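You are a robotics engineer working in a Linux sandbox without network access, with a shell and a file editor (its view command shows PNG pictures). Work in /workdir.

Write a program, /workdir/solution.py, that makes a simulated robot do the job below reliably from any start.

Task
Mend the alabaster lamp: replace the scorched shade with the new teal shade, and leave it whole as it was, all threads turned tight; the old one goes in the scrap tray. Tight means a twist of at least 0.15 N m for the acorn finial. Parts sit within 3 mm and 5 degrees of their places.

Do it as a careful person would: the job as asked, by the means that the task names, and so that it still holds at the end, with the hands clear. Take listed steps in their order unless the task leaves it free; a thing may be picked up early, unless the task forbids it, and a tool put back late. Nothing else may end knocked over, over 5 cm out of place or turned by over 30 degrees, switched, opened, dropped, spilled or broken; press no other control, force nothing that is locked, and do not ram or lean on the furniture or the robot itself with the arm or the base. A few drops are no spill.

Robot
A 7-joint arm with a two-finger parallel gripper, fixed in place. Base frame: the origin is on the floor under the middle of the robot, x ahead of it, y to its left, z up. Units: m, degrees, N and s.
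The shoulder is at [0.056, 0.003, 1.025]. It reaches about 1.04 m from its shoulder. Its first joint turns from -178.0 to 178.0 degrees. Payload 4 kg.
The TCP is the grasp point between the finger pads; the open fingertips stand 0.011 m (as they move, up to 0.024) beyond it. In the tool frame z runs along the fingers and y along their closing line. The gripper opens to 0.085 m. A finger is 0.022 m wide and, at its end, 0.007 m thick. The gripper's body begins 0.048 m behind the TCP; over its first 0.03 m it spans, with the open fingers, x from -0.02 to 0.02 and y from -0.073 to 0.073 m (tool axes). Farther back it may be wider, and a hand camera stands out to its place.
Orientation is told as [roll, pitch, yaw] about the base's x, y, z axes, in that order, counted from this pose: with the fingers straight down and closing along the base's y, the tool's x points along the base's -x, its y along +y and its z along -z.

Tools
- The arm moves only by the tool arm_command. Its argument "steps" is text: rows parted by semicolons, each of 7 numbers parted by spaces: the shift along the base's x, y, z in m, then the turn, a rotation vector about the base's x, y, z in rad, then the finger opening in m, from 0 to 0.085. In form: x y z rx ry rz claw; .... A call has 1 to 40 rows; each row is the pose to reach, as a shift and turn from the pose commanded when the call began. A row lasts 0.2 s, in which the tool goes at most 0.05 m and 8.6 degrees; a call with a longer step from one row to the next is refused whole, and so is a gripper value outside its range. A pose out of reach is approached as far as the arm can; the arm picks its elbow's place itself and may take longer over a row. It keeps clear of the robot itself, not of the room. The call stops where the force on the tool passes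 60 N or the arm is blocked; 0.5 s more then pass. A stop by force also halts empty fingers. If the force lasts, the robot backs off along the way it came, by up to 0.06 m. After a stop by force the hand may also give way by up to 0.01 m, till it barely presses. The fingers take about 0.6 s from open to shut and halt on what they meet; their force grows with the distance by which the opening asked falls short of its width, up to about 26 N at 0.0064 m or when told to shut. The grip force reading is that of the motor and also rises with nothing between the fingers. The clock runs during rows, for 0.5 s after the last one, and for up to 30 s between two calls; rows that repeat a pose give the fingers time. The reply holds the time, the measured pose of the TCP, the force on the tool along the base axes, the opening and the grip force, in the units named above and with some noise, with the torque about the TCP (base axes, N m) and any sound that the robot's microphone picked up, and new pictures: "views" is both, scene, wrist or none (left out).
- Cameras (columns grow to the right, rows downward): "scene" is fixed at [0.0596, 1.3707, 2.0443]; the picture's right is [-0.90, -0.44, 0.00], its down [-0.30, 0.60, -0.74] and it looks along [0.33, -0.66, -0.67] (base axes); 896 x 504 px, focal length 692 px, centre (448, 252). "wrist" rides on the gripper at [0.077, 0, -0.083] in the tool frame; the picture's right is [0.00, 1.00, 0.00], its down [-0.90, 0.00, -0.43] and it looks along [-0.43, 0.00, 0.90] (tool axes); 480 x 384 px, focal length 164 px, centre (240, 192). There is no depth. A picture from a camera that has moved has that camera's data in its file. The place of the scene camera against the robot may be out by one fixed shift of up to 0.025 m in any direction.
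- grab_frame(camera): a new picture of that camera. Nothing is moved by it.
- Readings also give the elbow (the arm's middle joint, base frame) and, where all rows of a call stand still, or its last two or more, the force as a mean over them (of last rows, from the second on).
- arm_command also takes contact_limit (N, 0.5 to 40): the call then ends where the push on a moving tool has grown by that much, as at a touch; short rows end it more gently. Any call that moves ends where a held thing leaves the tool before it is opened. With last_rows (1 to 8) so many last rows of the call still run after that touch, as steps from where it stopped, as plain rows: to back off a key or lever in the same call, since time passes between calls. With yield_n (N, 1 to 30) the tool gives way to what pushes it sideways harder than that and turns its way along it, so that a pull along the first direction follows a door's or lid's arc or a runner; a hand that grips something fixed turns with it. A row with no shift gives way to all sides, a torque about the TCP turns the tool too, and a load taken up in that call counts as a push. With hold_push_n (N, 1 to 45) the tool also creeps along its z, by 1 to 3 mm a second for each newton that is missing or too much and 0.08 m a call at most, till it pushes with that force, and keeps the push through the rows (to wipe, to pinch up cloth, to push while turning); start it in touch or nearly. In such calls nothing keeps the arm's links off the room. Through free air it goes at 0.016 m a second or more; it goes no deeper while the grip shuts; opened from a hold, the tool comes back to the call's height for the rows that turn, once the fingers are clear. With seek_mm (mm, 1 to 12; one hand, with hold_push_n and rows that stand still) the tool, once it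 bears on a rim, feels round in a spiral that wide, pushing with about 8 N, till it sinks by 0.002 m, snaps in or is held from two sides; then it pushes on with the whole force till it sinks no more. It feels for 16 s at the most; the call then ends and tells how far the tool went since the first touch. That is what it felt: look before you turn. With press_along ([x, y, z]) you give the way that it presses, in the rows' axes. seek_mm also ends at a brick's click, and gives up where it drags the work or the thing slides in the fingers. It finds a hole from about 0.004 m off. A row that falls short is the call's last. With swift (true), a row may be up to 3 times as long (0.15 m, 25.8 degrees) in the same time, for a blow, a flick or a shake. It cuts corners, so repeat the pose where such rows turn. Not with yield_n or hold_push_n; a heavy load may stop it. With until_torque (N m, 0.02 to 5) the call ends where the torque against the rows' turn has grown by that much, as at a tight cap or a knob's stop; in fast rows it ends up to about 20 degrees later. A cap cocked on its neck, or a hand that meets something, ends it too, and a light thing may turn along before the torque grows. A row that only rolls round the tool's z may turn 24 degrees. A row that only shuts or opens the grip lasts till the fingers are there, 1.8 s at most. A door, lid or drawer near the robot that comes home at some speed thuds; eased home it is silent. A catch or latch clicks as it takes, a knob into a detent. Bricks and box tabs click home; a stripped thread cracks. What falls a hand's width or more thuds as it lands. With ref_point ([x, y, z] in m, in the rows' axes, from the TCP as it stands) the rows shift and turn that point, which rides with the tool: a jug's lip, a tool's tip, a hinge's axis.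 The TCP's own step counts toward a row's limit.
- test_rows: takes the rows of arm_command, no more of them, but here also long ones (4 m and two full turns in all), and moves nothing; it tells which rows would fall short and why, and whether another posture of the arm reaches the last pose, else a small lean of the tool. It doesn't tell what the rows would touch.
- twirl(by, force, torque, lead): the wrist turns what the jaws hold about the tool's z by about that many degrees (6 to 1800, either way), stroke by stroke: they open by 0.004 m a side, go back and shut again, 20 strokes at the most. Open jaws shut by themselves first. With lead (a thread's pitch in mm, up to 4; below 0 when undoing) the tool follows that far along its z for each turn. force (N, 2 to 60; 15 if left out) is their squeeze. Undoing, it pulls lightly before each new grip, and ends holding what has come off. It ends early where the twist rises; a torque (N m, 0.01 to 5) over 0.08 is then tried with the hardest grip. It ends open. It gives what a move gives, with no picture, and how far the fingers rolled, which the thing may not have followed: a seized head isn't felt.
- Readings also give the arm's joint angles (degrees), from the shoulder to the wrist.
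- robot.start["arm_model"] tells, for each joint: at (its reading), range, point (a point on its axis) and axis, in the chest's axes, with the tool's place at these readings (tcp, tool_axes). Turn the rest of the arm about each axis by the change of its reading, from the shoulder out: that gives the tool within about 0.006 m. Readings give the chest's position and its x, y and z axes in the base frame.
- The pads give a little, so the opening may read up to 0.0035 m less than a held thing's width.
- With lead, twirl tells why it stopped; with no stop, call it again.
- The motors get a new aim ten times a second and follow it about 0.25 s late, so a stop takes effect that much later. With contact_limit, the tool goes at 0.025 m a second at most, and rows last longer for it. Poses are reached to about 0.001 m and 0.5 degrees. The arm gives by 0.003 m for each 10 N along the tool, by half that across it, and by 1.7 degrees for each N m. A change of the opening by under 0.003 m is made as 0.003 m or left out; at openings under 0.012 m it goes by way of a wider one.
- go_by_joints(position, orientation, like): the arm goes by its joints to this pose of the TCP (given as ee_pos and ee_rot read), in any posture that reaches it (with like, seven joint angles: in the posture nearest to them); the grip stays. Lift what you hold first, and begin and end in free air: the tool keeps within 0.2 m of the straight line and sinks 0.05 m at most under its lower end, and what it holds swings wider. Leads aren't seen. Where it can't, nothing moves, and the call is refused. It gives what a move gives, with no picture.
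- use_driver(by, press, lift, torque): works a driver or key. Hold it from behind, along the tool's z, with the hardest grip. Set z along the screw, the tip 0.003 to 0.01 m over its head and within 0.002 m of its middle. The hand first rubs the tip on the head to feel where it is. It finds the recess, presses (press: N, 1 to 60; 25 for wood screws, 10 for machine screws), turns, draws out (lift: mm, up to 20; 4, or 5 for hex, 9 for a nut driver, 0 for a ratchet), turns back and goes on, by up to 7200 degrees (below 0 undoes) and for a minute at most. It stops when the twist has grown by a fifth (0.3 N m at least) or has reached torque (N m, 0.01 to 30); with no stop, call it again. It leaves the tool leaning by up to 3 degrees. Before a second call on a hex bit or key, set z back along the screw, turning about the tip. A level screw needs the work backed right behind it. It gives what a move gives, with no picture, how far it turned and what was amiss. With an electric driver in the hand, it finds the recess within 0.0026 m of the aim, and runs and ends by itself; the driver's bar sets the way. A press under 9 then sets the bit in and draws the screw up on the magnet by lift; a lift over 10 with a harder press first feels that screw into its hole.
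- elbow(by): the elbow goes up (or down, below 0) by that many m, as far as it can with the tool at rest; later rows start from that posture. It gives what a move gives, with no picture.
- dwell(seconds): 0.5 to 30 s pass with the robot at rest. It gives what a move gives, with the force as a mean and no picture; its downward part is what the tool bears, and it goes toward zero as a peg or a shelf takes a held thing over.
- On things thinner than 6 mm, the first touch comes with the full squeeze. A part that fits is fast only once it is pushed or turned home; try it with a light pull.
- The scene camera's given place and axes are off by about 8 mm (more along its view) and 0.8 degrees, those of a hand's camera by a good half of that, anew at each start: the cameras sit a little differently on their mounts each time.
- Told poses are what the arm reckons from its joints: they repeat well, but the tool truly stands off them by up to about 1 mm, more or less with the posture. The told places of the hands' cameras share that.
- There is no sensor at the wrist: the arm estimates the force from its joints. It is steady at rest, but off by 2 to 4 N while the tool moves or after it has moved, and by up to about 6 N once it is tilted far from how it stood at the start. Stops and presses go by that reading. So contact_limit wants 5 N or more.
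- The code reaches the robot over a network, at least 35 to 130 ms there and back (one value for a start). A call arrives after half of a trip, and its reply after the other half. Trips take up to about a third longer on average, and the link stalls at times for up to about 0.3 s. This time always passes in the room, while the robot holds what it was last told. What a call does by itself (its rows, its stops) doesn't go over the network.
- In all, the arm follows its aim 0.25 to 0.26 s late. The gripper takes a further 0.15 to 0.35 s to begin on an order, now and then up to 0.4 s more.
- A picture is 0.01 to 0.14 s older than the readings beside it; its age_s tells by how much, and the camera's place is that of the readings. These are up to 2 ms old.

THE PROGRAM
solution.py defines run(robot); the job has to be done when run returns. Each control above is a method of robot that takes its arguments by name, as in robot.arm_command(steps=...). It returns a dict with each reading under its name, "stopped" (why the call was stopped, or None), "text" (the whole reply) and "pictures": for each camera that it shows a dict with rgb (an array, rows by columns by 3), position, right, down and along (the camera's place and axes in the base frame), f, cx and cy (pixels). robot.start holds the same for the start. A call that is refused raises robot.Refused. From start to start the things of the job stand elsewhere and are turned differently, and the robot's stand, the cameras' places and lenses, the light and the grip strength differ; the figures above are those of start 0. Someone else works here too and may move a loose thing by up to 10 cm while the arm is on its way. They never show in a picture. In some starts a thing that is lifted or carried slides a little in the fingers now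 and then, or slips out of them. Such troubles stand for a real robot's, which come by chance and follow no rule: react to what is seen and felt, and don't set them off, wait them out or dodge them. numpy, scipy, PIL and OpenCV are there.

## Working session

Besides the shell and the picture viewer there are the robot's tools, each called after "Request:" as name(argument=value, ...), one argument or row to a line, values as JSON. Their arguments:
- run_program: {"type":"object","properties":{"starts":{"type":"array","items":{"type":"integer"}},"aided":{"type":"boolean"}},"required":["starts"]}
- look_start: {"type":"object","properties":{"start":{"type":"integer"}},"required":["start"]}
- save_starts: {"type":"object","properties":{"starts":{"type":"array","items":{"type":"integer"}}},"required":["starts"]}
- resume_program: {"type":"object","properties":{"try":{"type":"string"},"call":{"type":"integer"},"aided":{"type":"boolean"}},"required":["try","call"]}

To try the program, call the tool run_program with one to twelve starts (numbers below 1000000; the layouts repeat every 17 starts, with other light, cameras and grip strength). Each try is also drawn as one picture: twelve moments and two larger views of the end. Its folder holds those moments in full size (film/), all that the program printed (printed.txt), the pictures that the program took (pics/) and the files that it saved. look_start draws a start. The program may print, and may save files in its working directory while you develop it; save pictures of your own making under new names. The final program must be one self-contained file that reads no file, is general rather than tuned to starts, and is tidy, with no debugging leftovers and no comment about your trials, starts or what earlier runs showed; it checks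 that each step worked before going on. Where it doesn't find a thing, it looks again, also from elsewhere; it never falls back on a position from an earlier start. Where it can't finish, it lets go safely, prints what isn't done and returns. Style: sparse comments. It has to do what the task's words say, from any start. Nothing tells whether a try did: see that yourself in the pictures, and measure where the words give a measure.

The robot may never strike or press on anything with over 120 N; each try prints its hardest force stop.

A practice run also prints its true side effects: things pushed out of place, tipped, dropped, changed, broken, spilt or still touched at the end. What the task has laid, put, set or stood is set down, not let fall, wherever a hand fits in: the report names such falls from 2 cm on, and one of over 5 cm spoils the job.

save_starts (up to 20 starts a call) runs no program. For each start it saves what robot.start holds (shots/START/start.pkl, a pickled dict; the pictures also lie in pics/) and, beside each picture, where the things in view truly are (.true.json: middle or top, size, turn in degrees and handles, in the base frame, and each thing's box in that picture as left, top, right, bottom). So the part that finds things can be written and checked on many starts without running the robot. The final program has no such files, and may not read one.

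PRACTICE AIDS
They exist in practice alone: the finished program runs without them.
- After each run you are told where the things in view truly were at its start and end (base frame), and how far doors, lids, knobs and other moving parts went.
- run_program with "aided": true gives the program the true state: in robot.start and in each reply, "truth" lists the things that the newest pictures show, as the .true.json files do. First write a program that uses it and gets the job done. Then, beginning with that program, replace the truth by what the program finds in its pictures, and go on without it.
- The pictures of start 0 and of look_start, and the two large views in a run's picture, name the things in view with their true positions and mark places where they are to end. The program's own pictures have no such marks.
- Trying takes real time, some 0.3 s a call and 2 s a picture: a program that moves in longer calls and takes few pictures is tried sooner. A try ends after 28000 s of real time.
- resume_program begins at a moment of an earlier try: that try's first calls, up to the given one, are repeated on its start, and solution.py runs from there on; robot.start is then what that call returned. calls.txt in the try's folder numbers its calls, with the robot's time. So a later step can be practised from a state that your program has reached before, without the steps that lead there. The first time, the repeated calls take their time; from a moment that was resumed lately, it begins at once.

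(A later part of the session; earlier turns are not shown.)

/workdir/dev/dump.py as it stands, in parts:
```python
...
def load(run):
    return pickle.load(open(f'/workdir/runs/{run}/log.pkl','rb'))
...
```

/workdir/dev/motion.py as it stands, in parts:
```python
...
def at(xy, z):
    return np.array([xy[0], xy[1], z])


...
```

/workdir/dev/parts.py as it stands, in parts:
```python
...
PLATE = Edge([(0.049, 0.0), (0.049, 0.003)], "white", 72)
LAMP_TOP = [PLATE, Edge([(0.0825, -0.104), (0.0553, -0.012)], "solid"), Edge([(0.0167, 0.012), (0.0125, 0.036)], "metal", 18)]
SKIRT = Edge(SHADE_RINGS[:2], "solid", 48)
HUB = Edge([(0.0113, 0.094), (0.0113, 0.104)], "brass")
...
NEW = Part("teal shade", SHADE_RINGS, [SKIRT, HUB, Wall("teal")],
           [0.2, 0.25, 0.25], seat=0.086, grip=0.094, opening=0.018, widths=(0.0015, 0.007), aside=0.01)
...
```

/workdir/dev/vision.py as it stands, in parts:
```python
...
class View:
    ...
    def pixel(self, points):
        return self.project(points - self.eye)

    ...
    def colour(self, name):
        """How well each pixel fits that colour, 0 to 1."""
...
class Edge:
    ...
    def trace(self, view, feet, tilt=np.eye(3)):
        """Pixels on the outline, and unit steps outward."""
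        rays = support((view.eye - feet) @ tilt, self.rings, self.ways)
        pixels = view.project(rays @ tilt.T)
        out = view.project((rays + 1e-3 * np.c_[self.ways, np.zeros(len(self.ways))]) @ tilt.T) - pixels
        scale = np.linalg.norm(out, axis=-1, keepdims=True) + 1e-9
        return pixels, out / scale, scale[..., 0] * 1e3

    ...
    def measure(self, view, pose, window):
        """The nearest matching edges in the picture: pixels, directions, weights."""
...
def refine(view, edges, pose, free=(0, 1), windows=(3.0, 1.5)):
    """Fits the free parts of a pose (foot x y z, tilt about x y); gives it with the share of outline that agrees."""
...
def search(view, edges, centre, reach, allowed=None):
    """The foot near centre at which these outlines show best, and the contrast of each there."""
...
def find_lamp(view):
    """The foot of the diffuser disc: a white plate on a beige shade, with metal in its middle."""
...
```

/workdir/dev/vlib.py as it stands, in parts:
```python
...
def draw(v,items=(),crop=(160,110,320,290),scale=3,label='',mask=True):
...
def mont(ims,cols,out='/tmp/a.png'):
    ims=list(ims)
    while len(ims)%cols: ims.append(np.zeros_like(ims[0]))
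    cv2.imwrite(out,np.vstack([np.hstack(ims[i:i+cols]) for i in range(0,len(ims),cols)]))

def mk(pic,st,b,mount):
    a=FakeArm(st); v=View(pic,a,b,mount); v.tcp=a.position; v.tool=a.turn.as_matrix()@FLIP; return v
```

```bash
cd /workdir/dev; cat job.py
```

```text
class Bench:
    """What the hand's camera has learnt of the table and the things on it."""

    def __init__(self, robot, arm):
        self.robot, self.arm = robot, arm
        self.mount, self.balance = np.zeros(6), None
        self.table = self.lamp = self.tray = None
        self.places = {}
        self.cells = grid(arm.shoulder[:2] + [0.5, 0.0], 0.7, 0.01)
        self.bare = np.zeros(len(self.cells), bool)

    def look(self):
        picture = self.robot.grab_frame(camera="wrist")["pictures"]["wrist"]
        if self.balance is None:
            rgb = picture["rgb"].reshape(-1, 3) + 1.0
            bright = rgb[rgb.mean(1) >= np.percentile(rgb.mean(1), 60)]
            grey = np.median(bright[np.argsort(bright[:, 0] / bright[:, 2])[:len(bright) // 2]], 0)
            self.balance = grey[1] / grey
        return View(picture, self.arm, self.balance, self.mount)

    def overviews(self):
        """Pictures of the whole table, each from another place."""
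        arm = self.arm
        for x, y, z in ((0.45, 0.08, 0.2), (0.42, 0.32, 0.15), (0.45, -0.2, 0.15), (0.54, 0.1, 0.12)):
            place = arm.shoulder + [x, y, z]
            arm.move(at(arm.aim, max(arm.aim[2], place[2] - 0.04)))
            arm.move(place, yaw=180.0, lean=10.0, claw=OPEN)
            yield self.look()

    def on_lamp(self, part):
        return at(self.lamp, self.table + part.seat)

    def note_bare(self, view):
        view.hide_round(LAMP_RINGS, at(self.lamp, self.table))
        pixels = view.pixel(np.c_[self.cells, np.full(len(self.cells), self.table)])
        seen = (sample(view.clear, pixels) > 0.99) & (np.linalg.norm(self.cells - view.eye[:2], axis=1) < 1.3 * (view.eye[2] - self.table))
        self.bare[seen] = sample(cv2.medianBlur(view.colour("bare"), 5), pixels)[seen] > 0.4

    def obstacles(self, without):
        things = [(self.lamp, LAMP_RINGS)] + [(xy, part.rings) for part, xy in self.places.items() if part is not without]
        return things + [(xy, RIM_POST) for xy in tray_rim(*self.tray)]

    def in_tray(self, xy, margin):
        centre, turn = self.tray
        return np.abs((xy - centre) @ np.array([heading(turn), heading(turn + 90)]).T).max(-1) < TRAY_HALF - margin

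    def roomiest_yaw(self, p, part, lean=0.0):
        """The yaw at which the hand at p has the most room, and that room."""
        turns = np.arange(-120.0, 121.0, 10.0) * (0.5 if lean else 1.0)
        yaws = self.arm.easy_yaw(p) + turns
        balls = p + np.array([HAND[:, :3] @ self.arm.axes(p, yaw, lean).T for yaw in yaws])
        low = balls[..., 2] - HAND[:, 3] - self.table
        room = np.min([np.linalg.norm(balls[..., :2] - xy, axis=-1) - HAND[:, 3] - np.interp(low, rings[:, 1], rings[:, 0], right=-1.0)
                       for xy, rings in self.obstacles(part)], (0, 2))
        best = np.argmax(np.minimum(room, 0.03) - 1e-4 * abs(turns))
        return yaws[best], room[best]

    def free_spot(self, part, near):
        """A place on the bare table, in upright reach and close to near, with room for the part and the hand."""
        side = int(np.sqrt(len(self.cells)))
        free = self.bare & ~self.in_tray(self.cells, -0.01)
        if part in self.places:
            free |= np.linalg.norm(self.cells - self.places[part], axis=1) < part.radius + 0.04
        room = 0.01 * cv2.distanceTransform(free.reshape(side, side).astype(np.uint8), cv2.DIST_L2, 5).ravel() - 0.005
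        for xy, rings in self.obstacles(part):
            room = np.minimum(room, np.linalg.norm(self.cells - xy, axis=1) - rings[0, 0])
        room -= part.radius
        radius = np.linalg.norm(self.cells - self.arm.shoulder[:2], axis=1)
        merit = np.minimum(room, 0.05) - 0.1 * np.linalg.norm(self.cells - near, axis=1) - 0.2 * np.maximum(radius - 0.6, 0)
        if NEW in self.places and part is not NEW:
            inward = self.arm.shoulder[:2] + heading(self.arm.azimuth(self.places[NEW])) * min(self.arm.radius(self.places[NEW]), 0.66)
            merit -= np.maximum(0.14 + part.radius - np.linalg.norm(self.cells - inward, axis=1), 0)
        fit = np.flatnonzero((room > 0.01) & (radius > 0.36) & (radius < 0.68))
        spots = []
        for cell in fit[np.argsort(-merit[fit])][:600:4]:
            yaw, gap = self.roomiest_yaw(at(self.cells[cell], self.table + part.grip), part)
            if gap > 0.005:
                spots.append((merit[cell] + min(gap, 0.025), cell, yaw))
        if not spots:
            raise Trouble(f"there is no free place for the {part.name}")
        _, cell, yaw = max(spots)
        return self.cells[cell], yaw

    def find(self, view, part, centre, reach, on_table=True):
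        """The part's pose if it shows within reach of centre, else None."""
        def allowed(places):
            far = np.linalg.norm(places - self.arm.shoulder[:2], axis=1)
            return (far > 0.25) & (far < 0.98) & (np.linalg.norm(places - self.lamp, axis=1) > 0.045 + part.radius)

        foot, scores = search(view, part.cues, np.asarray(centre), reach, allowed if on_table else None)
        return refine(view, part.edges, foot)[0] if np.all(scores > part.least) else None

    def find_lying(self, view, part, reach):
        """The pose of a part that stands on the table or in the tray, tried nearest to its last known place first."""
        for size in [r for r in (0.012, 0.13) if r < reach] + [reach]:
            for rise in (0.0, 0.015) if part.spoked else (0.0,):
                pose = self.find(view, part, at(self.places[part], self.table + rise), size)
                if pose is not None:
                    if part.spoked:
                        pose = refine(view, part.edges + RIM, pose, free=range(5), windows=(5, 3, 1.5))[0] if view.eye[2] < self.table + 0.3 else pose
                    self.places[part] = pose[:2]
                    return pose
        return None

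    def seek(self, part):
        for view in self.overviews():
            if self.find_lying(view, part, 0.7) is not None:
                return
        raise Trouble(f"the {part.name} is not to be seen standing on the table")

    def seek_tray(self):
        for view in self.overviews():
            self.tray = find_tray(view, self.table, self.lamp, 0.6)
            if self.tray is not None:
                return
        raise Trouble("the scrap tray is not to be seen")

    def seek_lamp(self):
        for view in self.overviews():
            foot = find_lamp(view)
            if foot is not None:
                return view, foot
        raise Trouble("the lamp is not to be seen")

    def survey(self):
        """Finds the things, the camera's true place on the hand, and by a touch on the disc the table's height."""
        arm = self.arm
        arm.move(at(arm.aim, arm.shoulder[2] + 0.2), yaw=arm.yaw)
        arm.unfold(arm.shoulder + [0.4, 0.08, 0.2])
        for _ in range(3):
            overview, foot = self.seek_lamp()
            views, poses = [], []
            for ahead, aside, rise, turn in ((-0.04, 0, 0.14, 0), (0, -0.04, 0.11, 90), (0, 0, 0.08, 90), (0, 0.04, 0.11, -90),
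                                             (0, 0, 0.08, -90), (-0.07, 0, 0.085, 0), (0, 0, 0.075, 0)):
                shift = ahead * heading(arm.azimuth(foot)) + aside * heading(arm.azimuth(foot) + 90)
                arm.move(at(foot[:2] + shift, foot[2] + rise), yaw=arm.easy_yaw(foot) + turn)
                view = self.look()
                start, scores = search(view, LAMP_TOP, foot, 0.02)
                pose, share = refine(view, [PLATE], start, free=(0, 1, 2), windows=(4, 3, 1.5))
                if scores.min() < 0.2 or share < 0.3:
                    break
                views.append(view)
                poses.append(pose)
                foot = pose[:3]
            else:
                self.mount, foot, misfit = calibrate(views, poses, PLATE, foot, False)
                if misfit < 0.4:
                    break
        else:
            raise Trouble("the lamp's top can't be measured")
        arm.move(foot + 0.04 * UP, claw=0.045, step=0.01)
        if not arm.feel_down(foot[2] + 0.008, step=0.001):
            raise Trouble("the diffuser disc isn't felt where it was seen")
        foot[2] = arm.position[2] - 0.0217 - 0.003
        arm.move(foot + 0.075 * UP, step=0.01)
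        self.mount, foot, _ = calibrate(views, poses, PLATE, foot, True)
        self.lamp, self.table = foot[:2], foot[2] - DISC.seat
        overview.correct(self.mount)
        self.tray = find_tray(overview, self.table, self.lamp, 0.6)
        if self.tray is None:
            self.seek_tray()
        self.places[NEW] = self.lamp
        if self.find_lying(overview, NEW, 0.7) is None:
            self.seek(NEW)
        self.note_bare(overview)


class Job:
    def __init__(self, robot):
        self.arm = Arm(robot)
        self.bench = Bench(robot, self.arm)
        self.held = None
        self.offset = np.zeros(3)
        self.spoke_yaw = None
        self.top = FINIAL

    # Moving

    def check_hold(self):
        part = self.held
        if part and (self.arm.lost_hold or not part.widths[0] <= self.arm.width <= part.widths[1]):
            self.bench.places[part] = (self.arm.position + self.hanging())[:2]
            self.held = None
            raise Setback(f"the {part.name} left the fingers")

    def go(self, *targets, **options):
        arrived = self.arm.move(*targets, **options)
        self.check_hold()
        if not arrived:
            raise Setback("the arm was stopped on its way")

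    def feel(self, target, force=5.0, step=0.0015, **options):
        """Goes gently; tells whether something was met."""
        met = not self.arm.move(target, step=step, contact_limit=force, **options)
        self.check_hold()
        return met

    def travel(self, target, **options):
        """Goes over the lamp's top to a place above target, and down to it."""
        arm = self.arm
        high = max(self.bench.table + STUD_TOP + (0.03 + self.held.grip if self.held else 0.055), target[2])
        way = [target]
        if np.linalg.norm((target - arm.aim)[:2]) > 0.03:
            way = [at(arm.aim, max(high, arm.aim[2])), at(target, high), target]
        self.go(*way, step=0.02 if self.held else 0.03, **options)
        arm.raise_elbow()

    def hanging(self, yaw=None):
        """From the TCP to the held part's foot."""
        if yaw is None:
            return self.arm.turn.apply(self.offset)
        return Rotation.from_euler("z", yaw, degrees=True).apply(self.offset)

    def shut_on(self, part, foot):
        arm = self.arm
        arm.jaws(0.0)
        if not part.widths[0] <= arm.width <= part.widths[1]:
            arm.jaws(part.opening)
            return False
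        self.held, self.offset = part, arm.turn.inv().apply(foot - arm.position)
        self.offset[1] *= arm.lean > 0
        return True

    def let_go(self, rise=0.06):
        arm = self.arm
        arm.jaws(self.held.opening)
        self.held = None
        self.go(arm.aim - rise * arm.axes(arm.aim, arm.yaw, arm.lean)[:, 2], lean=arm.lean, step=0.015)

    # Taking hold

    def spoke_grips(self, view, pose):
        """Pinches on a shade's spokes as (TCP, yaw, lean), the handiest first."""
        arm = self.arm
        first, clarity = spoke_heading(view, pose)
        if clarity < 8:
            raise Setback("the shade's spokes don't show")
        easy, grips = arm.easy_yaw(pose), []
        for turn in sorted(wrap(first + np.array([0, 120, 240]) - easy), key=abs):
            lean = arm.lean_needed(pose[:3] + at(0.026 * heading(easy + turn), 0.125), 0.985)
            lean = lean and max(lean, 4.0)
            out = 0.026 + 0.008 * np.sin(np.radians(lean))
            p = pose[:3] + tilt_matrix(pose) @ at(out * heading(easy + turn), NEW.grip)
            run, side = heading(easy + turn - arm.easy_yaw(p))
            grips.append((p, arm.easy_yaw(p) + np.degrees(np.arctan2(side, run * np.cos(np.radians(lean)))), lean))
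        return grips

    def table_grip(self, view, part, pose):
        if part.spoked:
            return self.spoke_grips(view, pose)[0]
        p = pose[:3] + part.grip * UP
        lean = self.arm.lean_needed(p + 0.03 * UP, 0.985)
        lean = lean and max(lean, 4.0)
        yaw, room = self.bench.roomiest_yaw(p, part, lean)
        if room < -0.008:
            raise Trouble(f"there is no room for the hand at the {part.name}")
        return p + 0.011 * np.sin(np.radians(lean)) * UP, yaw, lean

    def pick(self, part):
        """Takes a part from the table or the tray, looking again up to the last moment. Tells the hand's lean."""
        arm, bench = self.arm, self.bench
        xy = bench.places[part]
        lean = arm.lean_needed(at(xy, bench.table + part.grip + 0.06))
        back = heading(arm.easy_yaw(xy)) * (0.026 * part.spoked + 0.1 * np.sin(np.radians(lean)))
        yaw = arm.easy_yaw(xy) if part.spoked else bench.roomiest_yaw(at(xy, bench.table + part.grip), part, lean)[0]
        self.travel(at(xy + back, bench.table + (0.19 if part.spoked else 0.15)), yaw=yaw, lean=lean, claw=part.opening)
        view = bench.look()
        pose = bench.find_lying(view, part, 0.25)
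        if pose is None:
            bench.seek(part)
        if pose is None or np.linalg.norm(pose[:2] - xy) > 0.04:
            raise Setback(f"the {part.name} has been moved")
        p, yaw, lean = self.table_grip(view, part, pose)
        axis = arm.axes(p, yaw, lean)[:, 2]
        self.go(at(p - 0.05 * axis, arm.aim[2]), yaw=yaw, lean=lean)
        for depth, leeway in ((0.05, 0.006), (0.0, 0.004)):
            met = self.feel(p - depth * axis, force=7.0, step=0.005 if depth else 0.003, lean=lean)
            seen = None if met else bench.find_lying(bench.look(), part, 0.012)
            if seen is None or np.linalg.norm(seen[:2] - pose[:2]) > leeway:
                self.go(p - 0.09 * axis, lean=lean)
                raise Setback(f"the {part.name} isn't where it was")
            if depth:
                p, pose = p + seen[:3] - pose[:3], seen
        if not self.shut_on(part, pose[:3]):
            self.go(p - 0.09 * axis, lean=lean)
            raise Setback(f"the fingers missed the {part.name}")
        return lean

    def fetch(self, part):
        """Gets a part into the upright hand; one that stands too far off is first set down nearer."""
        arm, bench = self.arm, self.bench
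        while lean := self.pick(part):
            xy, _ = bench.free_spot(part, bench.places[part])
            floor, turn = arm.aim[2], arm.azimuth(xy) - arm.azimuth(arm.aim)
            goal = xy - Rotation.from_euler("z", turn, degrees=True).apply(self.hanging())[:2]
            self.go(arm.aim + 0.035 * UP - at(0.03 * heading(arm.azimuth(arm.aim)), 0), lean=lean, step=0.01)
            if self.feel(at(goal, floor + 0.035), force=8.0, step=0.005, yaw=arm.yaw + turn, lean=lean):
                xy = (arm.position + self.hanging())[:2]
            self.feel(at(arm.aim, floor - 0.004), lean=lean)
            bench.places[part] = xy
            self.let_go()
        del bench.places[part]
        self.go(arm.aim + 0.03 * UP, step=0.01)

    # The lamp

    def fix_lamp(self, view, reach=0.012):
        """Measures the lamp's axis by what is uppermost on it."""
        bench, top = self.bench, self.top
        if top is None:
            edges, foot = [SADDLE], at(bench.lamp, bench.table)
        elif top.spoked:
            edges, foot = [HUB, SKIRT] + (RIM if top is NEW else []), bench.on_lamp(top)
        else:
            edges, foot = [PLATE] + [Edge(ROSETTE.edges[0].rings + [0, 0.012], "copper")] * (top is ROSETTE), bench.on_lamp(DISC)
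        foot, scores = search(view, edges[:2], foot, reach)
        pose, share = refine(view, edges, foot)
        if scores[0] < 0.3 or share < 0.15:
            return False
        bench.lamp = pose[:2]
        return True

    def over_lamp(self, rise, aside=0.0, **options):
        """Goes over the lamp's axis and gives a picture in which that axis was found."""
        arm, bench = self.arm, self.bench
        for _ in range(4):
            before = bench.lamp
            yaw = options.setdefault("yaw", arm.easy_yaw(before))
            shift = aside * heading(yaw) - (self.hanging(yaw)[:2] if self.held else 0)
            self.travel(at(before + shift, bench.table + rise), **options)
            view = bench.look()
            if self.held:
                view.hide_round(self.held.rings[-1:] if self.held.spoked else self.held.rings, arm.position + self.hanging())
            if not (self.fix_lamp(view) or self.fix_lamp(view, 0.13)):
                aside += 0.015
            elif np.linalg.norm(bench.lamp - before) < 0.006:
                return view
        raise Trouble("the lamp's top is not to be seen")

    def unscrew(self):
        arm, bench = self.arm, self.bench
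        self.over_lamp(0.275, claw=0.045)
        foot = bench.on_lamp(FINIAL)
        if self.feel(foot + (FINIAL.grip + 0.001) * UP, force=7.0, step=0.003):
            raise Setback("the fingers met the finial")
        for _ in range(6):
            if stop := arm.twirl(by=-900, lead=-1):
                break
        if "come off" not in stop or not self.shut_on(FINIAL, at(arm.position, arm.position[2] - 0.027)):
            arm.jaws(0.045)
            self.go(at(arm.aim, bench.table + 0.275))
            raise Setback("the finial didn't come off")
        self.top = ROSETTE
        self.go(at(arm.aim, bench.table + 0.275), step=0.006)

    def take_off(self, part, below):
        """Draws the uppermost part straight up off the stud."""
        arm, bench = self.arm, self.bench
        view = self.over_lamp(0.275, claw=part.opening)
        foot = bench.on_lamp(part)
        grips = self.spoke_grips(view, np.r_[foot, 0, 0]) if part.spoked else [(foot + part.grip * UP, arm.yaw, 0.0)]
        for p, yaw, _ in grips:
            if part.spoked:
                self.go(at(p, arm.aim[2]), yaw=yaw)
            if not self.feel(p, force=7.0, step=0.003) and self.shut_on(part, foot):
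                if not self.feel(p + 0.045 * UP, force=8.0, step=0.004):
                    self.top, self.spoke_yaw = below, yaw
                    self.go(at(p, bench.table + STUD_TOP + part.grip + 0.03), step=0.015)
                    return
                self.feel(p)
                self.let_go(0.0)
            self.go(at(arm.aim, bench.table + 0.275))
        raise Setback(f"the {part.name} didn't come off")

    def set_down(self, xy, yaw):
        """Lowers the held part till it stands, and lets go; or tells that something is in the way."""
        arm, bench, part = self.arm, self.bench, self.held
        rest = at(xy, bench.table) - self.hanging(yaw)
        self.travel(rest + 0.11 * UP, yaw=yaw)
        if self.feel(rest + 0.022 * UP, force=8.0, step=0.005) or (self.feel(rest - 0.012 * UP) and arm.position[2] > rest[2] + 0.019):
            self.go(rest + 0.13 * UP)
            return False
        bench.places[part] = xy
        self.let_go()
        return True

    def lay_aside(self):
        arm, bench, part = self.arm, self.bench, self.held
        view = bench.look()
        view.hide_round(part.rings, arm.position + self.hanging())
        if NEW in bench.places:
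            bench.find_lying(view, NEW, 0.13)
        bench.note_bare(view)
        for _ in range(4):
            xy, yaw = bench.free_spot(part, bench.lamp)
            if self.set_down(xy, yaw):
                bench.find_lying(bench.look(), part, 0.012)
                return
            bench.bare &= np.linalg.norm(bench.cells - xy, axis=1) > 0.04
        raise Trouble(f"the {part.name} can't be laid aside")

    def scrap(self):
        arm, bench = self.arm, self.bench
        for _ in range(3):
            xy = bench.tray[0]
            yaw = arm.easy_yaw(xy) + np.clip(wrap(arm.yaw - arm.easy_yaw(arm.aim)), -60, 60)
            if self.set_down(xy, yaw):
                break
            view = bench.look()
            view.hide_round(OLD.rings, arm.position + self.hanging())
            bench.tray = find_tray(view, bench.table, xy, 0.13) or bench.tray
        else:
            raise Trouble("the scorched shade doesn't go into the tray")
        self.go(at(arm.aim + at(0.03 * heading(arm.yaw), 0), bench.table + 0.27))
        view = bench.look()
        pose = bench.find_lying(view, OLD, 0.13)
        view.hide_round(OLD.rings, at(bench.places[OLD], bench.table))
        bench.tray = find_tray(view, bench.table, xy, 0.13) or bench.tray
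        if pose is None or not bench.in_tray(pose[:2], OLD.radius - 0.004):
            raise Setback("the scorched shade isn't in the tray")

    def fix_held(self, view):
        """Measures where the held part sits in the fingers; tells how far it has tipped."""
        arm, part = self.arm, self.held
        foot, scores = search(view, [HUB, BORE] if part.spoked else part.edges[::-1], arm.position + self.hanging(), 0.005)
        if scores[0] < 0.2:
            raise Setback(f"the {part.name} doesn't show in the fingers")
        tipped = 0.0
        if part.spoked:
            pose = refine(view, [HUB, BORE, SKIRT] + RIM, foot, free=range(5), windows=(5, 3, 1.5))[0]
            foot = pose[:3] + (tilt_matrix(pose)[:, 2] - UP) * SPOKE_HEIGHT
            foot = refine(view, [BORE], foot)[0][:3]
            tipped = np.degrees(np.hypot(*pose[3:]))
        else:
            foot = refine(view, part.edges, foot)[0][:3]
        self.offset = arm.turn.inv().apply(foot - arm.position)
        return tipped

    def put_on(self, part):
        """Threads the held part on to the stud and lowers it to its seat; the finial only to the thread's start."""
        arm, bench = self.arm, self.bench
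        yaw = self.spoke_yaw if part.spoked else arm.easy_yaw(bench.lamp)
        if part.spoked:
            self.over_lamp(STUD_TOP + part.grip + 0.03, part.aside, yaw=yaw)
        entry = STUD_TOP - SPOKE_HEIGHT * part.spoked
        seat = entry - 0.002 if part is FINIAL else part.seat
        for nudge in [(0, 0), (0, 0), (1, 0), (-1, 0), (0, 1), (0, -1), (1.5, 1.5), (-1.5, -1.5), (-1.5, 1.5), (1.5, -1.5)]:
            self.over_lamp(entry + part.grip + 0.016, part.aside, yaw=yaw)
            if self.fix_held(bench.look()) > 3.5 or (part is FINIAL and abs(self.offset[0]) > 0.0015):
                self.lay_aside()
                raise Setback(f"the {part.name} sits askew in the fingers")
            base = at(bench.lamp + 0.0014 * np.array(nudge), bench.table) - self.hanging(yaw)
            self.go(base + (entry + 0.012) * UP, step=0.01)
            self.go(base + (entry + 0.003) * UP + at(np.clip((base - arm.position)[:2], -0.001, 0.001) / 2, 0), step=0.003)
            self.feel(at(arm.aim, base[2] + seat - 0.002), step=0.001)
            if self.is_on(part, arm.position[2] - base[2] - seat):
                self.top = part
                return
            self.go(base + (entry + 0.016) * UP, step=0.006)
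        self.lay_aside()
        raise Trouble(f"the {part.name} doesn't go on to the stud")

    def is_on(self, part, short):
        return short < (0.0012 if part is FINIAL else 0.003)

    def screw(self):
        arm, bench = self.arm, self.bench
        self.held, rolled, firm = None, 0.0, 0
        for _ in range(8):
            stop = arm.twirl(by=900, lead=1, torque=0.22)
            firm = firm + 1 if "torque" in stop else 0
            if firm == 2 or (stop and not firm):
                break
        arm.jaws(0.045)
        self.go(at(arm.aim, bench.table + 0.275), step=0.01)
        if firm < 2:
            raise Trouble("the finial didn't turn tight")

    # The steps

    def attempt(self, step, *arguments):
        for _ in range(7):
            try:
                return step(*arguments)
            except Setback as setback:
                print(f"Trying again: {setback}.")
                reason = setback
        raise Trouble(reason)

    def remove(self, part, below):
        if self.held is None and self.top is part:
            self.unscrew() if part is FINIAL else self.take_off(part, below)
        if self.held is None:
            self.fetch(part)
        self.scrap() if part is OLD else self.lay_aside()

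    def fit(self, part):
        if self.held is None:
            self.fetch(part)
        self.put_on(part)
        self.screw() if part is FINIAL else self.let_go(self.bench.table + 0.275 - self.arm.aim[2])

    def withdraw(self):
        """Sets down what is held, and takes the hand clear."""
        arm, bench = self.arm, self.bench
        if self.held:
            arm.feel_down(bench.table + self.held.grip - 0.01, step=0.003)
            arm.jaws(self.held.opening)
        arm.move(at(arm.aim, max(arm.aim[2], arm.shoulder[2] + 0.03)))
        arm.move(arm.shoulder + at(0.42 * heading(arm.azimuth(arm.aim)), 0.15), claw=OPEN)


def run(robot):
    job = Job(robot)
    steps = [("finding the things", job.bench.survey)]
    for part, below in ((FINIAL, ROSETTE), (ROSETTE, DISC), (DISC, OLD), (OLD, None)):
        steps.append((f"taking off the {part.name}", job.remove, part, below))
    steps += [(f"fitting the {part.name}", job.fit, part) for part in (NEW, DISC, ROSETTE, FINIAL)]
    try:
        while steps:
            job.attempt(*steps[0][1:])
            steps.pop(0)
        print("The lamp is mended.")
    except (Trouble, robot.Refused) as reason:
        print(f"Stopped: {reason}. Not done: {', '.join(step[0] for step in steps)}.")
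    job.withdraw()
```

```bash
cd /workdir/dev; cat dump.py vlib.py; ls ../runs | tail -20; cat ../runs/016_start6/trace.txt | head -40
```

```text
import pickle,sys,cv2,numpy as np
def load(run):
    return pickle.load(open(f'/workdir/runs/{run}/log.pkl','rb'))
if __name__=='__main__':
    out=sys.argv[1]; crop=sys.argv[2]; scale=float(sys.argv[3]); cols=int(sys.argv[4]); ims=[]
    for spec in sys.argv[5:]:
        run,tags=spec.split(':'); L=load(run)
        for t in tags.split(','):
            for tag,st,r in L:
                if tag==t and 'wrist' in r['pictures']:
                    im=r['pictures']['wrist']['rgb'][:,:,::-1]
                    if crop!='-':
                        l,tp,rr,b=map(int,crop.split(',')); im=im[tp:b,l:rr]
                    im=cv2.resize(im,None,fx=scale,fy=scale,interpolation=cv2.INTER_CUBIC)
                    cv2.putText(im,run[-7:]+' '+tag,(3,14),0,0.5,(0,0,255),1); ims.append(im)
    while len(ims)%cols: ims.append(np.zeros_like(ims[0]))
    cv2.imwrite(out,np.vstack([np.hstack(ims[i:i+cols]) for i in range(0,len(ims),cols)]))
import sys,pickle; sys.path.insert(0,'/workdir/dev')
exec(open('/workdir/dev/motion.py').read()); exec(open('/workdir/dev/vision.py').read()); exec(open('/workdir/dev/parts.py').read())
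from dump import load
class FakeArm:
    def __init__(s,st): s.position=np.array(st['ee_pos']); s.turn=Rotation.from_euler('xyz',st['ee_rot'],degrees=True); s.width=st['grip_width']
def bal(rgb):
    im=rgb[:200].reshape(-1,3).astype(float)+1; ch=np.log(im[:,[0,2]]/im[:,[1]]); ok=(np.abs(ch).max(1)<0.2)&(im.mean(1)>110)
    m=np.median(im[ok],0); return m[1]/m
def views(run,mount=np.zeros(6)):
    L=[(t,s,r) for t,s,r in load(run) if 'wrist' in r['pictures']]
    b=bal(L[0][2]['pictures']['wrist']['rgb'])
    return [(t,mk(r['pictures']['wrist'],s,b,mount),{x['name']:x for x in r.get('truth',[])}) for t,s,r in L]
def draw(v,items=(),crop=(160,110,320,290),scale=3,label='',mask=True):
    im=np.clip(v.rgb[:,:,::-1],0,255).astype(np.uint8).copy()
    l,t,r,b=crop; im=cv2.resize(im[t:b,l:r],None,fx=scale,fy=scale,interpolation=cv2.INTER_CUBIC)
    if mask:
        m=cv2.resize((v.clear<0.5).astype(np.uint8)[t:b,l:r],(im.shape[1],im.shape[0]),interpolation=0); cv2.drawContours(im,cv2.findContours(m,cv2.RETR_LIST,cv2.CHAIN_APPROX_NONE)[0],-1,(255,0,255),1)
    for pts,col in items:
        for p in np.reshape(pts,(-1,2)):
            q=((p+0.5-[l,t])*scale-0.5); cv2.circle(im,(int(round(np.clip(q[0],-999,9999))),int(round(np.clip(q[1],-999,9999)))),1,col,-1)
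    cv2.putText(im,label,(3,14),0,0.5,(0,0,255),1); return im
def mont(ims,cols,out='/tmp/a.png'):
    ims=list(ims)
    while len(ims)%cols: ims.append(np.zeros_like(ims[0]))
    cv2.imwrite(out,np.vstack([np.hstack(ims[i:i+cols]) for i in range(0,len(ims),cols)]))

def mk(pic,st,b,mount):
    a=FakeArm(st); v=View(pic,a,b,mount); v.tcp=a.position; v.tool=a.turn.as_matrix()@FLIP; return v
008_start9
009_start9
010_start9
011_start9
012_start10
012_start15
012_start2
012_start6
013_start0
013_start10
013_start15
013_start6
014_start10
014_start15
014_start6
015_start10
015_start27
015_start6
016_start2
016_start6
1 :survey  [0.369, -0.0728, 1.2251] [-0.1, -0.1, 0.0] w0.0851 F[-3.1, 0.2, -0.6]   
9 :survey go_by_joints [0.4596, 0.0802, 1.2242] [-0.1, 0.0, -168.5] w0.0851 F[-1.6, -0.1, 1.2]   
10 :survey>overviews  [0.4596, 0.0801, 1.2243] [-0.1, 0.0, -168.6] w0.0851 F[-1.7, 0.0, 1.3]   
11 :survey>overviews  [0.5103, 0.0796, 1.2253] [-1.7, 9.6, 179.8] w0.0851 F[-3.2, 0.4, -2.2]   
  pic 0 survey>overviews
13 :survey  [0.5322, 0.0487, 1.0869] [-0.1, -0.1, -174.1] w0.0851 F[-2.8, 1.1, 1.9]   
  pic 1 survey
16 :survey  [0.5771, 0.0123, 1.0481] [0.1, -0.2, -84.5] w0.0851 F[-2.4, 0.2, 0.9]   
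  pic 2 survey
17 :survey  [0.5685, 0.0538, 1.0174] [0.0, -0.3, -84.5] w0.0851 F[-2.8, 0.0, 0.6]   
  pic 3 survey
23 :survey  [0.564, 0.0929, 1.0465] [-0.1, 0.0, 95.9] w0.0851 F[-2.2, -0.7, -1.0]   
  pic 4 survey
24 :survey  [0.5718, 0.0487, 1.0172] [0.0, -0.2, 95.5] w0.0851 F[-3.8, 1.4, 0.5]   
  pic 5 survey
28 :survey  [0.5023, 0.0416, 1.0208] [0.2, 0.1, -174.8] w0.0851 F[-1.8, 0.5, 0.1]   
  pic 6 survey
29 :survey  [0.5715, 0.0523, 1.0112] [0.2, 0.0, -174.3] w0.0851 F[-3.6, 0.2, 0.2]   
  pic 7 survey
31 :survey  [0.5706, 0.0506, 0.9755] [0.2, 0.0, -174.3] w0.0451 F[-2.8, -0.2, -0.6]   
36 :survey  [0.5706, 0.0509, 0.9546] [0.2, 0.1, -174.3] w0.0451 F[-3.6, -1.5, 3.0] stopped in row 24: the force on the tool changed by as much as was ask  
38 :survey  [0.5702, 0.0505, 1.0052] [0.2, 0.1, -174.3] w0.0451 F[-2.4, -0.1, -0.7]   
    find_lying: teal shade [482.4, 350.4, 739.9] tilt [0. 0.] err[6.4, 4.4] tilt0
    survey: table 0.7399 mount [4.5, 3.2, 8.8, -15.0, 14.0, 2.4] lamp [570.1, 50.7] tray (array([ 0.55411749, -0.25459646]), np.float64(0.0)) teal [0.48238442 0.35041718]
41 rfini:unscrew>over_lamp  [0.5702, 0.0509, 1.0146] [0.2, 0.1, -174.3] w0.0451 F[-2.0, 1.0, -0.8]   
  pic 8 unscrew>over_lamp
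    fix_lamp: True [570.5, 50.0] err[0.5, 0.0] tilt0
44 rfini:unscrew>feel  [0.5706, 0.0501, 0.9783] [0.2, 0.1, -174.3] w0.0451 F[-2.5, -0.7, 0.3]   
121 rfini:unscrew twirl [0.5701, 0.0497, 0.982] [-0.1, -0.9, 5.0] w0.0387 F[-1.9, -1.1, -0.4]   -900.0
192 rfini:unscrew twirl [0.569, 0.0495, 0.9843] [0.7, -0.9, 25.2] w0.0385 F[-1.8, 2.1, 0.7]   -740.0
259 rfini:unscrew twirl [0.5696, 0.0492, 0.9912] [0.8, -0.7, 25.1] w0.0255 F[-2.0, 0.8, -1.7] it has come off its thread and is still held  -720.0
261 rfini:unscrew>shut_on  [0.5696, 0.0492, 0.9911] [0.8, -0.6, 25.1] w0.0255 F[-1.9, 0.7, -1.5]   
262 rfini:unscrew  [0.57, 0.0491, 1.0149] [0.2, 0.2, 25.1] w0.0255 F[-1.5, 0.4, -2.3]   
  pic 9 lay_aside
    find_lying: teal shade [478.7, 338.8, 739.9] tilt [0. 0.] err[2.7, -7.2] tilt0
    free_spot: acorn finial [-140.6, -80.1] yaw -295
271 rfini:lay_aside>set_down  [0.4513, -0.0181, 1.0157] [0.1, 0.1, 114.0] w0.0255 F[-0.5, -1.6, -0.8]   
274 rfini:lay_aside>set_down  [0.4296, -0.03, 0.8766] [0.3, 0.0, 65.5] w0.0255 F[-2.6, 0.7, 0.4]   
279 rfini:lay_aside>set_down>feel  [0.4297, -0.0301, 0.7886] [0.3, 0.0, 65.5] w0.0255 F[-2.1, 1.2, -0.6]   
282 rfini:lay_aside>set_down>feel  [0.4301, -0.0301, 0.768] [0.3, 0.0, 65.5] w0.0255 F[-1.7, 0.3, 1.3] stopped in row 16: the force on the tool changed by as much as was ask  
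```

```bash
cd /workdir/dev; cat t7.py | head -70; grep -n "pic \|find_lying" ../runs/016_start2/trace.txt | head -60
```

```text
from vlib import *
RUNS=['012_start6','012_start2','012_start15','012_start10']
mounts=pickle.load(open('mounts.pkl','rb'))
ims=[]
for run in RUNS:
    V=views(run,mounts[run]); L=np.array(V[1][2]['acorn finial']['centre'][:2]); D=[]
    for t,v,T in V:
        if t=='cal' or (t=='tight' and run in RUNS[:2]):
            p,q=refine(v,[PLATE],at(L,0.93)); p[2]=0.952; D.append((v,p))
    x=np.array([0.0125,0.012,0.03]); make=lambda x:Edge([(x[0],0),(x[0],x[1]),(0.002,x[2])],'brass',72)
    for w in (2,1.5):
        marks=[make(x).measure(v,p,w) for v,p in D]
        marks=[tuple(a[(m[1]@v.tool[:2,0])<-0.3] for a in m) for m,(v,p) in zip(marks,D)]
        f=least_squares(lambda y:np.concatenate([make(y).misfit(v,p,m) for (v,p),m in zip(D,marks)]),x,loss='cauchy',f_scale=0.3,x_scale=1e-3); x=f.x
    print(run,np.round(x*1000,1),np.median(abs(f.fun)).round(2))
    t,v,T=V[0]; f,s=search(v,NEW.cues,np.array([0.6,0.1,0.74]),0.55); out=[f'survey {s.round(2)}']
    for t,v,T in V:
        for P,tags in ((FINIAL,('finial_parked',)),(ROSETTE,('rosette_parked',)),(DISC,('disc_parked',)),(NEW,('teal_pre','teal_on')),(OLD,('scorched_on','scorched_set'))):
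            k=[x for n,x in T.items() if P.name in n and 'centre' in x]
            if t in tags and k and k[0]['tilt']<2:
                c=np.array(k[0]['centre'])-[0,0,P.height/2]; f,s=search(v,P.cues,c,0.02); f2,s2=search(v,P.cues,c,0.25,lambda p:np.linalg.norm(p-c[:2],axis=1)>P.radius+0.01)
                out.append(f"{t[:3]}{t[-3:]} {s.round(2)}/{s2.round(2)}")
        if t in('finial_held','stud') and run in RUNS[:2] and len(ims)<8:
            c=np.array(T['acorn finial']['centre'])-[0,0,0.015] if t!='stud' else at(L,0.74); e=make([0.0125,0.012,0.03]) if t!='stud' else SADDLE
            p,q=refine(v,[e],c); ims.append(draw(v,[(e.trace(v,p[:3])[0],(0,255,0)),(e.measure(v,p,1.5)[0],(0,0,255))],crop=(215,197,265,247) if t!='stud' else (215,165,265,215),scale=8,label=t))
    print('   ','; '.join(out))
mont(ims,4)
6:  pic 0 survey>overviews
8:  pic 1 survey
10:  pic 2 survey
12:  pic 3 survey
14:  pic 4 survey
16:  pic 5 survey
18:  pic 6 survey
20:  pic 7 survey
24:    find_lying: teal shade [727.9, 466.8, 740.0] tilt [0. 0.] err[-7.1, 0.8] tilt0
27:  pic 8 unscrew>over_lamp
35:  pic 9 lay_aside
36:    find_lying: teal shade [729.8, 460.8, 740.0] tilt [0. 0.] err[-5.2, -5.2] tilt0
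45:  pic 10 lay_aside
46:    find_lying: acorn finial [559.8, 29.7, 740.0] tilt [0. 0.] err[-1.2, -0.3] tilt0
48:  pic 11 take_off>over_lamp
54:  pic 12 lay_aside
55:    find_lying: teal shade [730.3, 464.2, 740.0] tilt [0. 0.] err[-4.7, -1.8] tilt0
63:  pic 13 lay_aside
64:    find_lying: copper rosette [531.1, 219.4, 740.0] tilt [0. 0.] err[1.1, -0.6] tilt0
66:  pic 14 take_off>over_lamp
72:  pic 15 lay_aside
73:    find_lying: teal shade [729.8, 464.3, 740.0] tilt [0. 0.] err[-5.2, -1.7] tilt0
81:  pic 16 lay_aside
82:    find_lying: diffuser disc [521.8, 139.9, 740.0] tilt [0. 0.] err[0.8, -0.1] tilt0
84:  pic 17 take_off>over_lamp
98:  pic 18 scrap
99:    find_lying: scorched shade [648.3, -164.3, 740.0] tilt [0. 0.] err[-0.7, -1.3] tilt0
101:  pic 19 fetch>pick
102:    find_lying: teal shade None
105:  pic 20 fetch>pick>seek>overviews
106:    find_lying: teal shade [727.7, 466.9, 740.0] tilt [0. 0.] err[-7.3, 0.9] tilt0
108:  pic 21 fetch>pick
109:    find_lying: teal shade None
112:  pic 22 fetch>pick>seek>overviews
113:    find_lying: teal shade [727.6, 466.7, 740.0] tilt [0. 0.] err[-7.4, 0.7] tilt0
115:  pic 23 fetch>pick
116:    find_lying: teal shade None
119:  pic 24 fetch>pick>seek>overviews
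120:    find_lying: teal shade [728.1, 466.9, 740.0] tilt [0. 0.] err[-6.9, 0.9] tilt0
122:  pic 25 fetch>pick
123:    find_lying: teal shade None
126:  pic 26 fetch>pick>seek>overviews
127:    find_lying: teal shade [728.3, 467.4, 740.0] tilt [0. 0.] err[-6.7, 1.4] tilt0
129:  pic 27 fetch>pick
130:    find_lying: teal shade None
133:  pic 28 fetch>pick>seek>overviews
134:    find_lying: teal shade [727.9, 466.9, 740.0] tilt [0. 0.] err[-7.1, 0.9] tilt0
136:  pic 29 fetch>pick
137:    find_lying: teal shade None
140:  pic 30 fetch>pick>seek>overviews
141:    find_lying: teal shade [727.8, 467.0, 740.0] tilt [0. 0.] err[-7.2, 1.0] tilt0
143:  pic 31 fetch>pick
144:    find_lying: teal shade None
147:  pic 32 fetch>pick>seek>overviews
148:    find_lying: teal shade [728.1, 467.0, 740.0] tilt [0. 0.] err[-6.9, 1.0] tilt0
```

```bash
cd /workdir/dev; cat > hl.py <<'E'
from vlib import *
def balance_of(picture):
    rgb = picture["rgb"].reshape(-1, 3) + 1.0
    bright = rgb[rgb.mean(1) >= np.percentile(rgb.mean(1), 60)]
    grey = np.median(bright[np.argsort(bright[:, 0] / bright[:, 2])[:len(bright) // 2]], 0)
    return grey[1] / grey
def hviews(run,mount=None):
    L=load(run); b=balance_of(L[0][2]['pictures']['wrist']); out=[]
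    for t,s,r in L:
        v=mk(r['pictures']['wrist'],s,b,r['mount'] if mount is None else mount); v.tag=t; v.T={x['name']:x for x in r.get('truth',[])}; v.info=r; v.st=s; out.append(v)
    return out
def tr(v,name):
    for k,x in v.T.items():
        if name in k and 'centre' in x: return x
E
cat > t8.py <<'E'
from hl import *
ims=[]
for run in ('016_start6','016_start2'):
    V=hviews(run,np.zeros(6)); foot=find_lamp(V[0]); print(run,'overview',foot.round(4), tr(V[1],'disc')['centre'])
    for v in V[1:8]:
        start,scores=search(v,LAMP_TOP,foot,0.02); pose,share=refine(v,[PLATE],start,free=(0,1,2),windows=(4,3,1.5)); foot=pose[:3]
        print(np.round(pose[:3]*1000,1),scores.round(2),round(share,2), v.info['pictures']['wrist'].get('age_s'))
        c=v.pixel(pose[:3]).astype(int)
        if run=='016_start6': ims.append(draw(v,[(PLATE.measure(v,pose,1.5)[0],(0,0,255))],crop=(c[0]-70,c[1]-70,c[0]+70,c[1]+70),scale=3))
mont(ims,4)
E
python3 t8.py
```

```text
016_start6 overview [0.5718 0.053  0.9467] [0.57, 0.05, 0.936]
[572.7  52.2 938.1] [0.55 0.45 0.85] 1.0 0.041
[568.5  53.6 937.5] [0.95 0.54 0.93] 0.82 0.038
[568.7  53.4 936. ] [0.84 0.51 0.85] 0.92 0.034
[571.8  48.7 936.8] [0.95 0.52 0.98] 0.94 0.051
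[571.9  48.1 935.4] [0.73 0.5  0.81] 0.88 0.025
[571.5  52.  936.5] [1.   0.28 0.84] 1.0 0.048
[572.7  52.3 935.4] [0.65 0.5  0.91] 0.89 0.052
016_start2 overview [0.6642 0.1501 0.9391] [0.67, 0.15, 0.936]
[668.  151.6 934.8] [0.83 0.52 0.74] 1.0 0.035
[667.8 146.8 933.9] [0.9  0.52 0.85] 0.93 0.048
[668.  146.9 932.7] [0.83 0.5  0.75] 0.86 0.031
[672.4 151.1 933.5] [0.81 0.54 0.89] 0.94 0.05
[672.8 151.1 931.8] [0.65 0.49 0.74] 0.79 0.046
[667.1 151.1 933. ] [0.99 0.37 0.97] 1.0 0.025
[668.  151.  932.2] [0.64 0.47 0.8 ] 0.82 0.022
```

View /tmp/a.png

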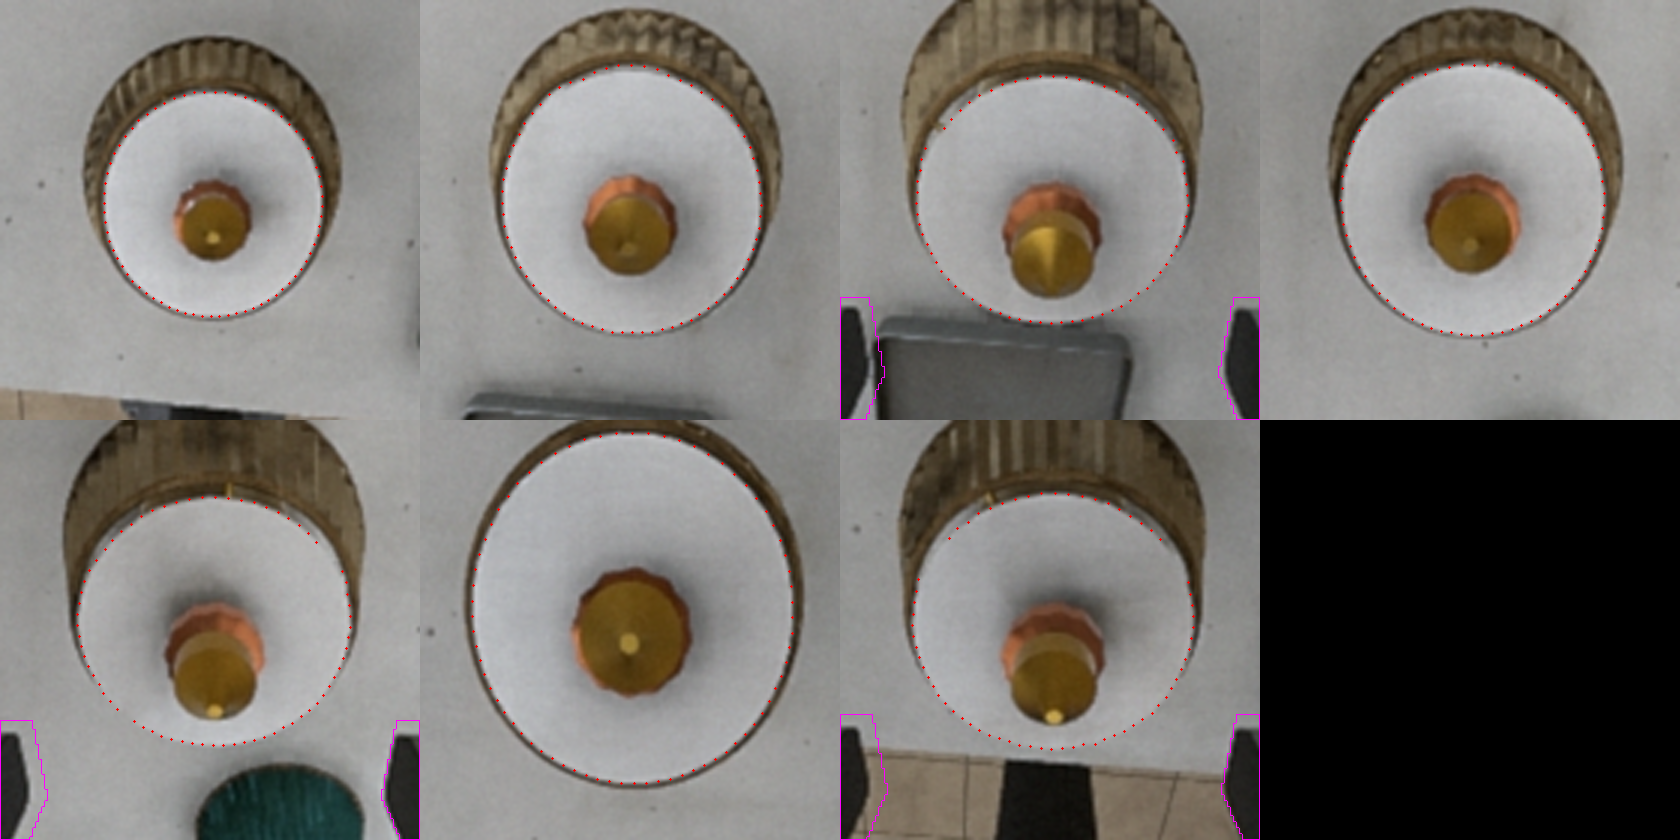

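```bash
cd /workdir/dev; cat > t9.py <<'E'
from hl import *
V=hviews('016_start2'); v=V[19]; t=tr(v,'teal'); c=at(t['centre'],0.74); print(t['centre'],v.tcp,v.eye)
for reach in (0.002,0.012):
    f,s=search(v,NEW.cues,c,reach); print(f.round(4),s.round(2))
ims=[draw(v,[(SKIRT.trace(v,c)[0],(0,255,0)),(HUB.trace(v,c)[0],(0,0,255))],crop=(100,80,380,384),scale=3)]
m=v.colour('brass'); im=cv2.resize((np.dstack([m]*3)*255).astype(np.uint8)[80:384,100:380],None,fx=3,fy=3); ims.append(im)
mont(ims,2)
E
python3 t9.py
```

```text
[0.735, 0.466, 0.792] [0.6807 0.4301 0.9301] [0.72271286 0.45366949 1.0320659 ]
[0.7341 0.4651 0.74  ] [0.84 0.9  0.09]
[0.7341 0.4651 0.74  ] [0.84 0.9  0.09]
```

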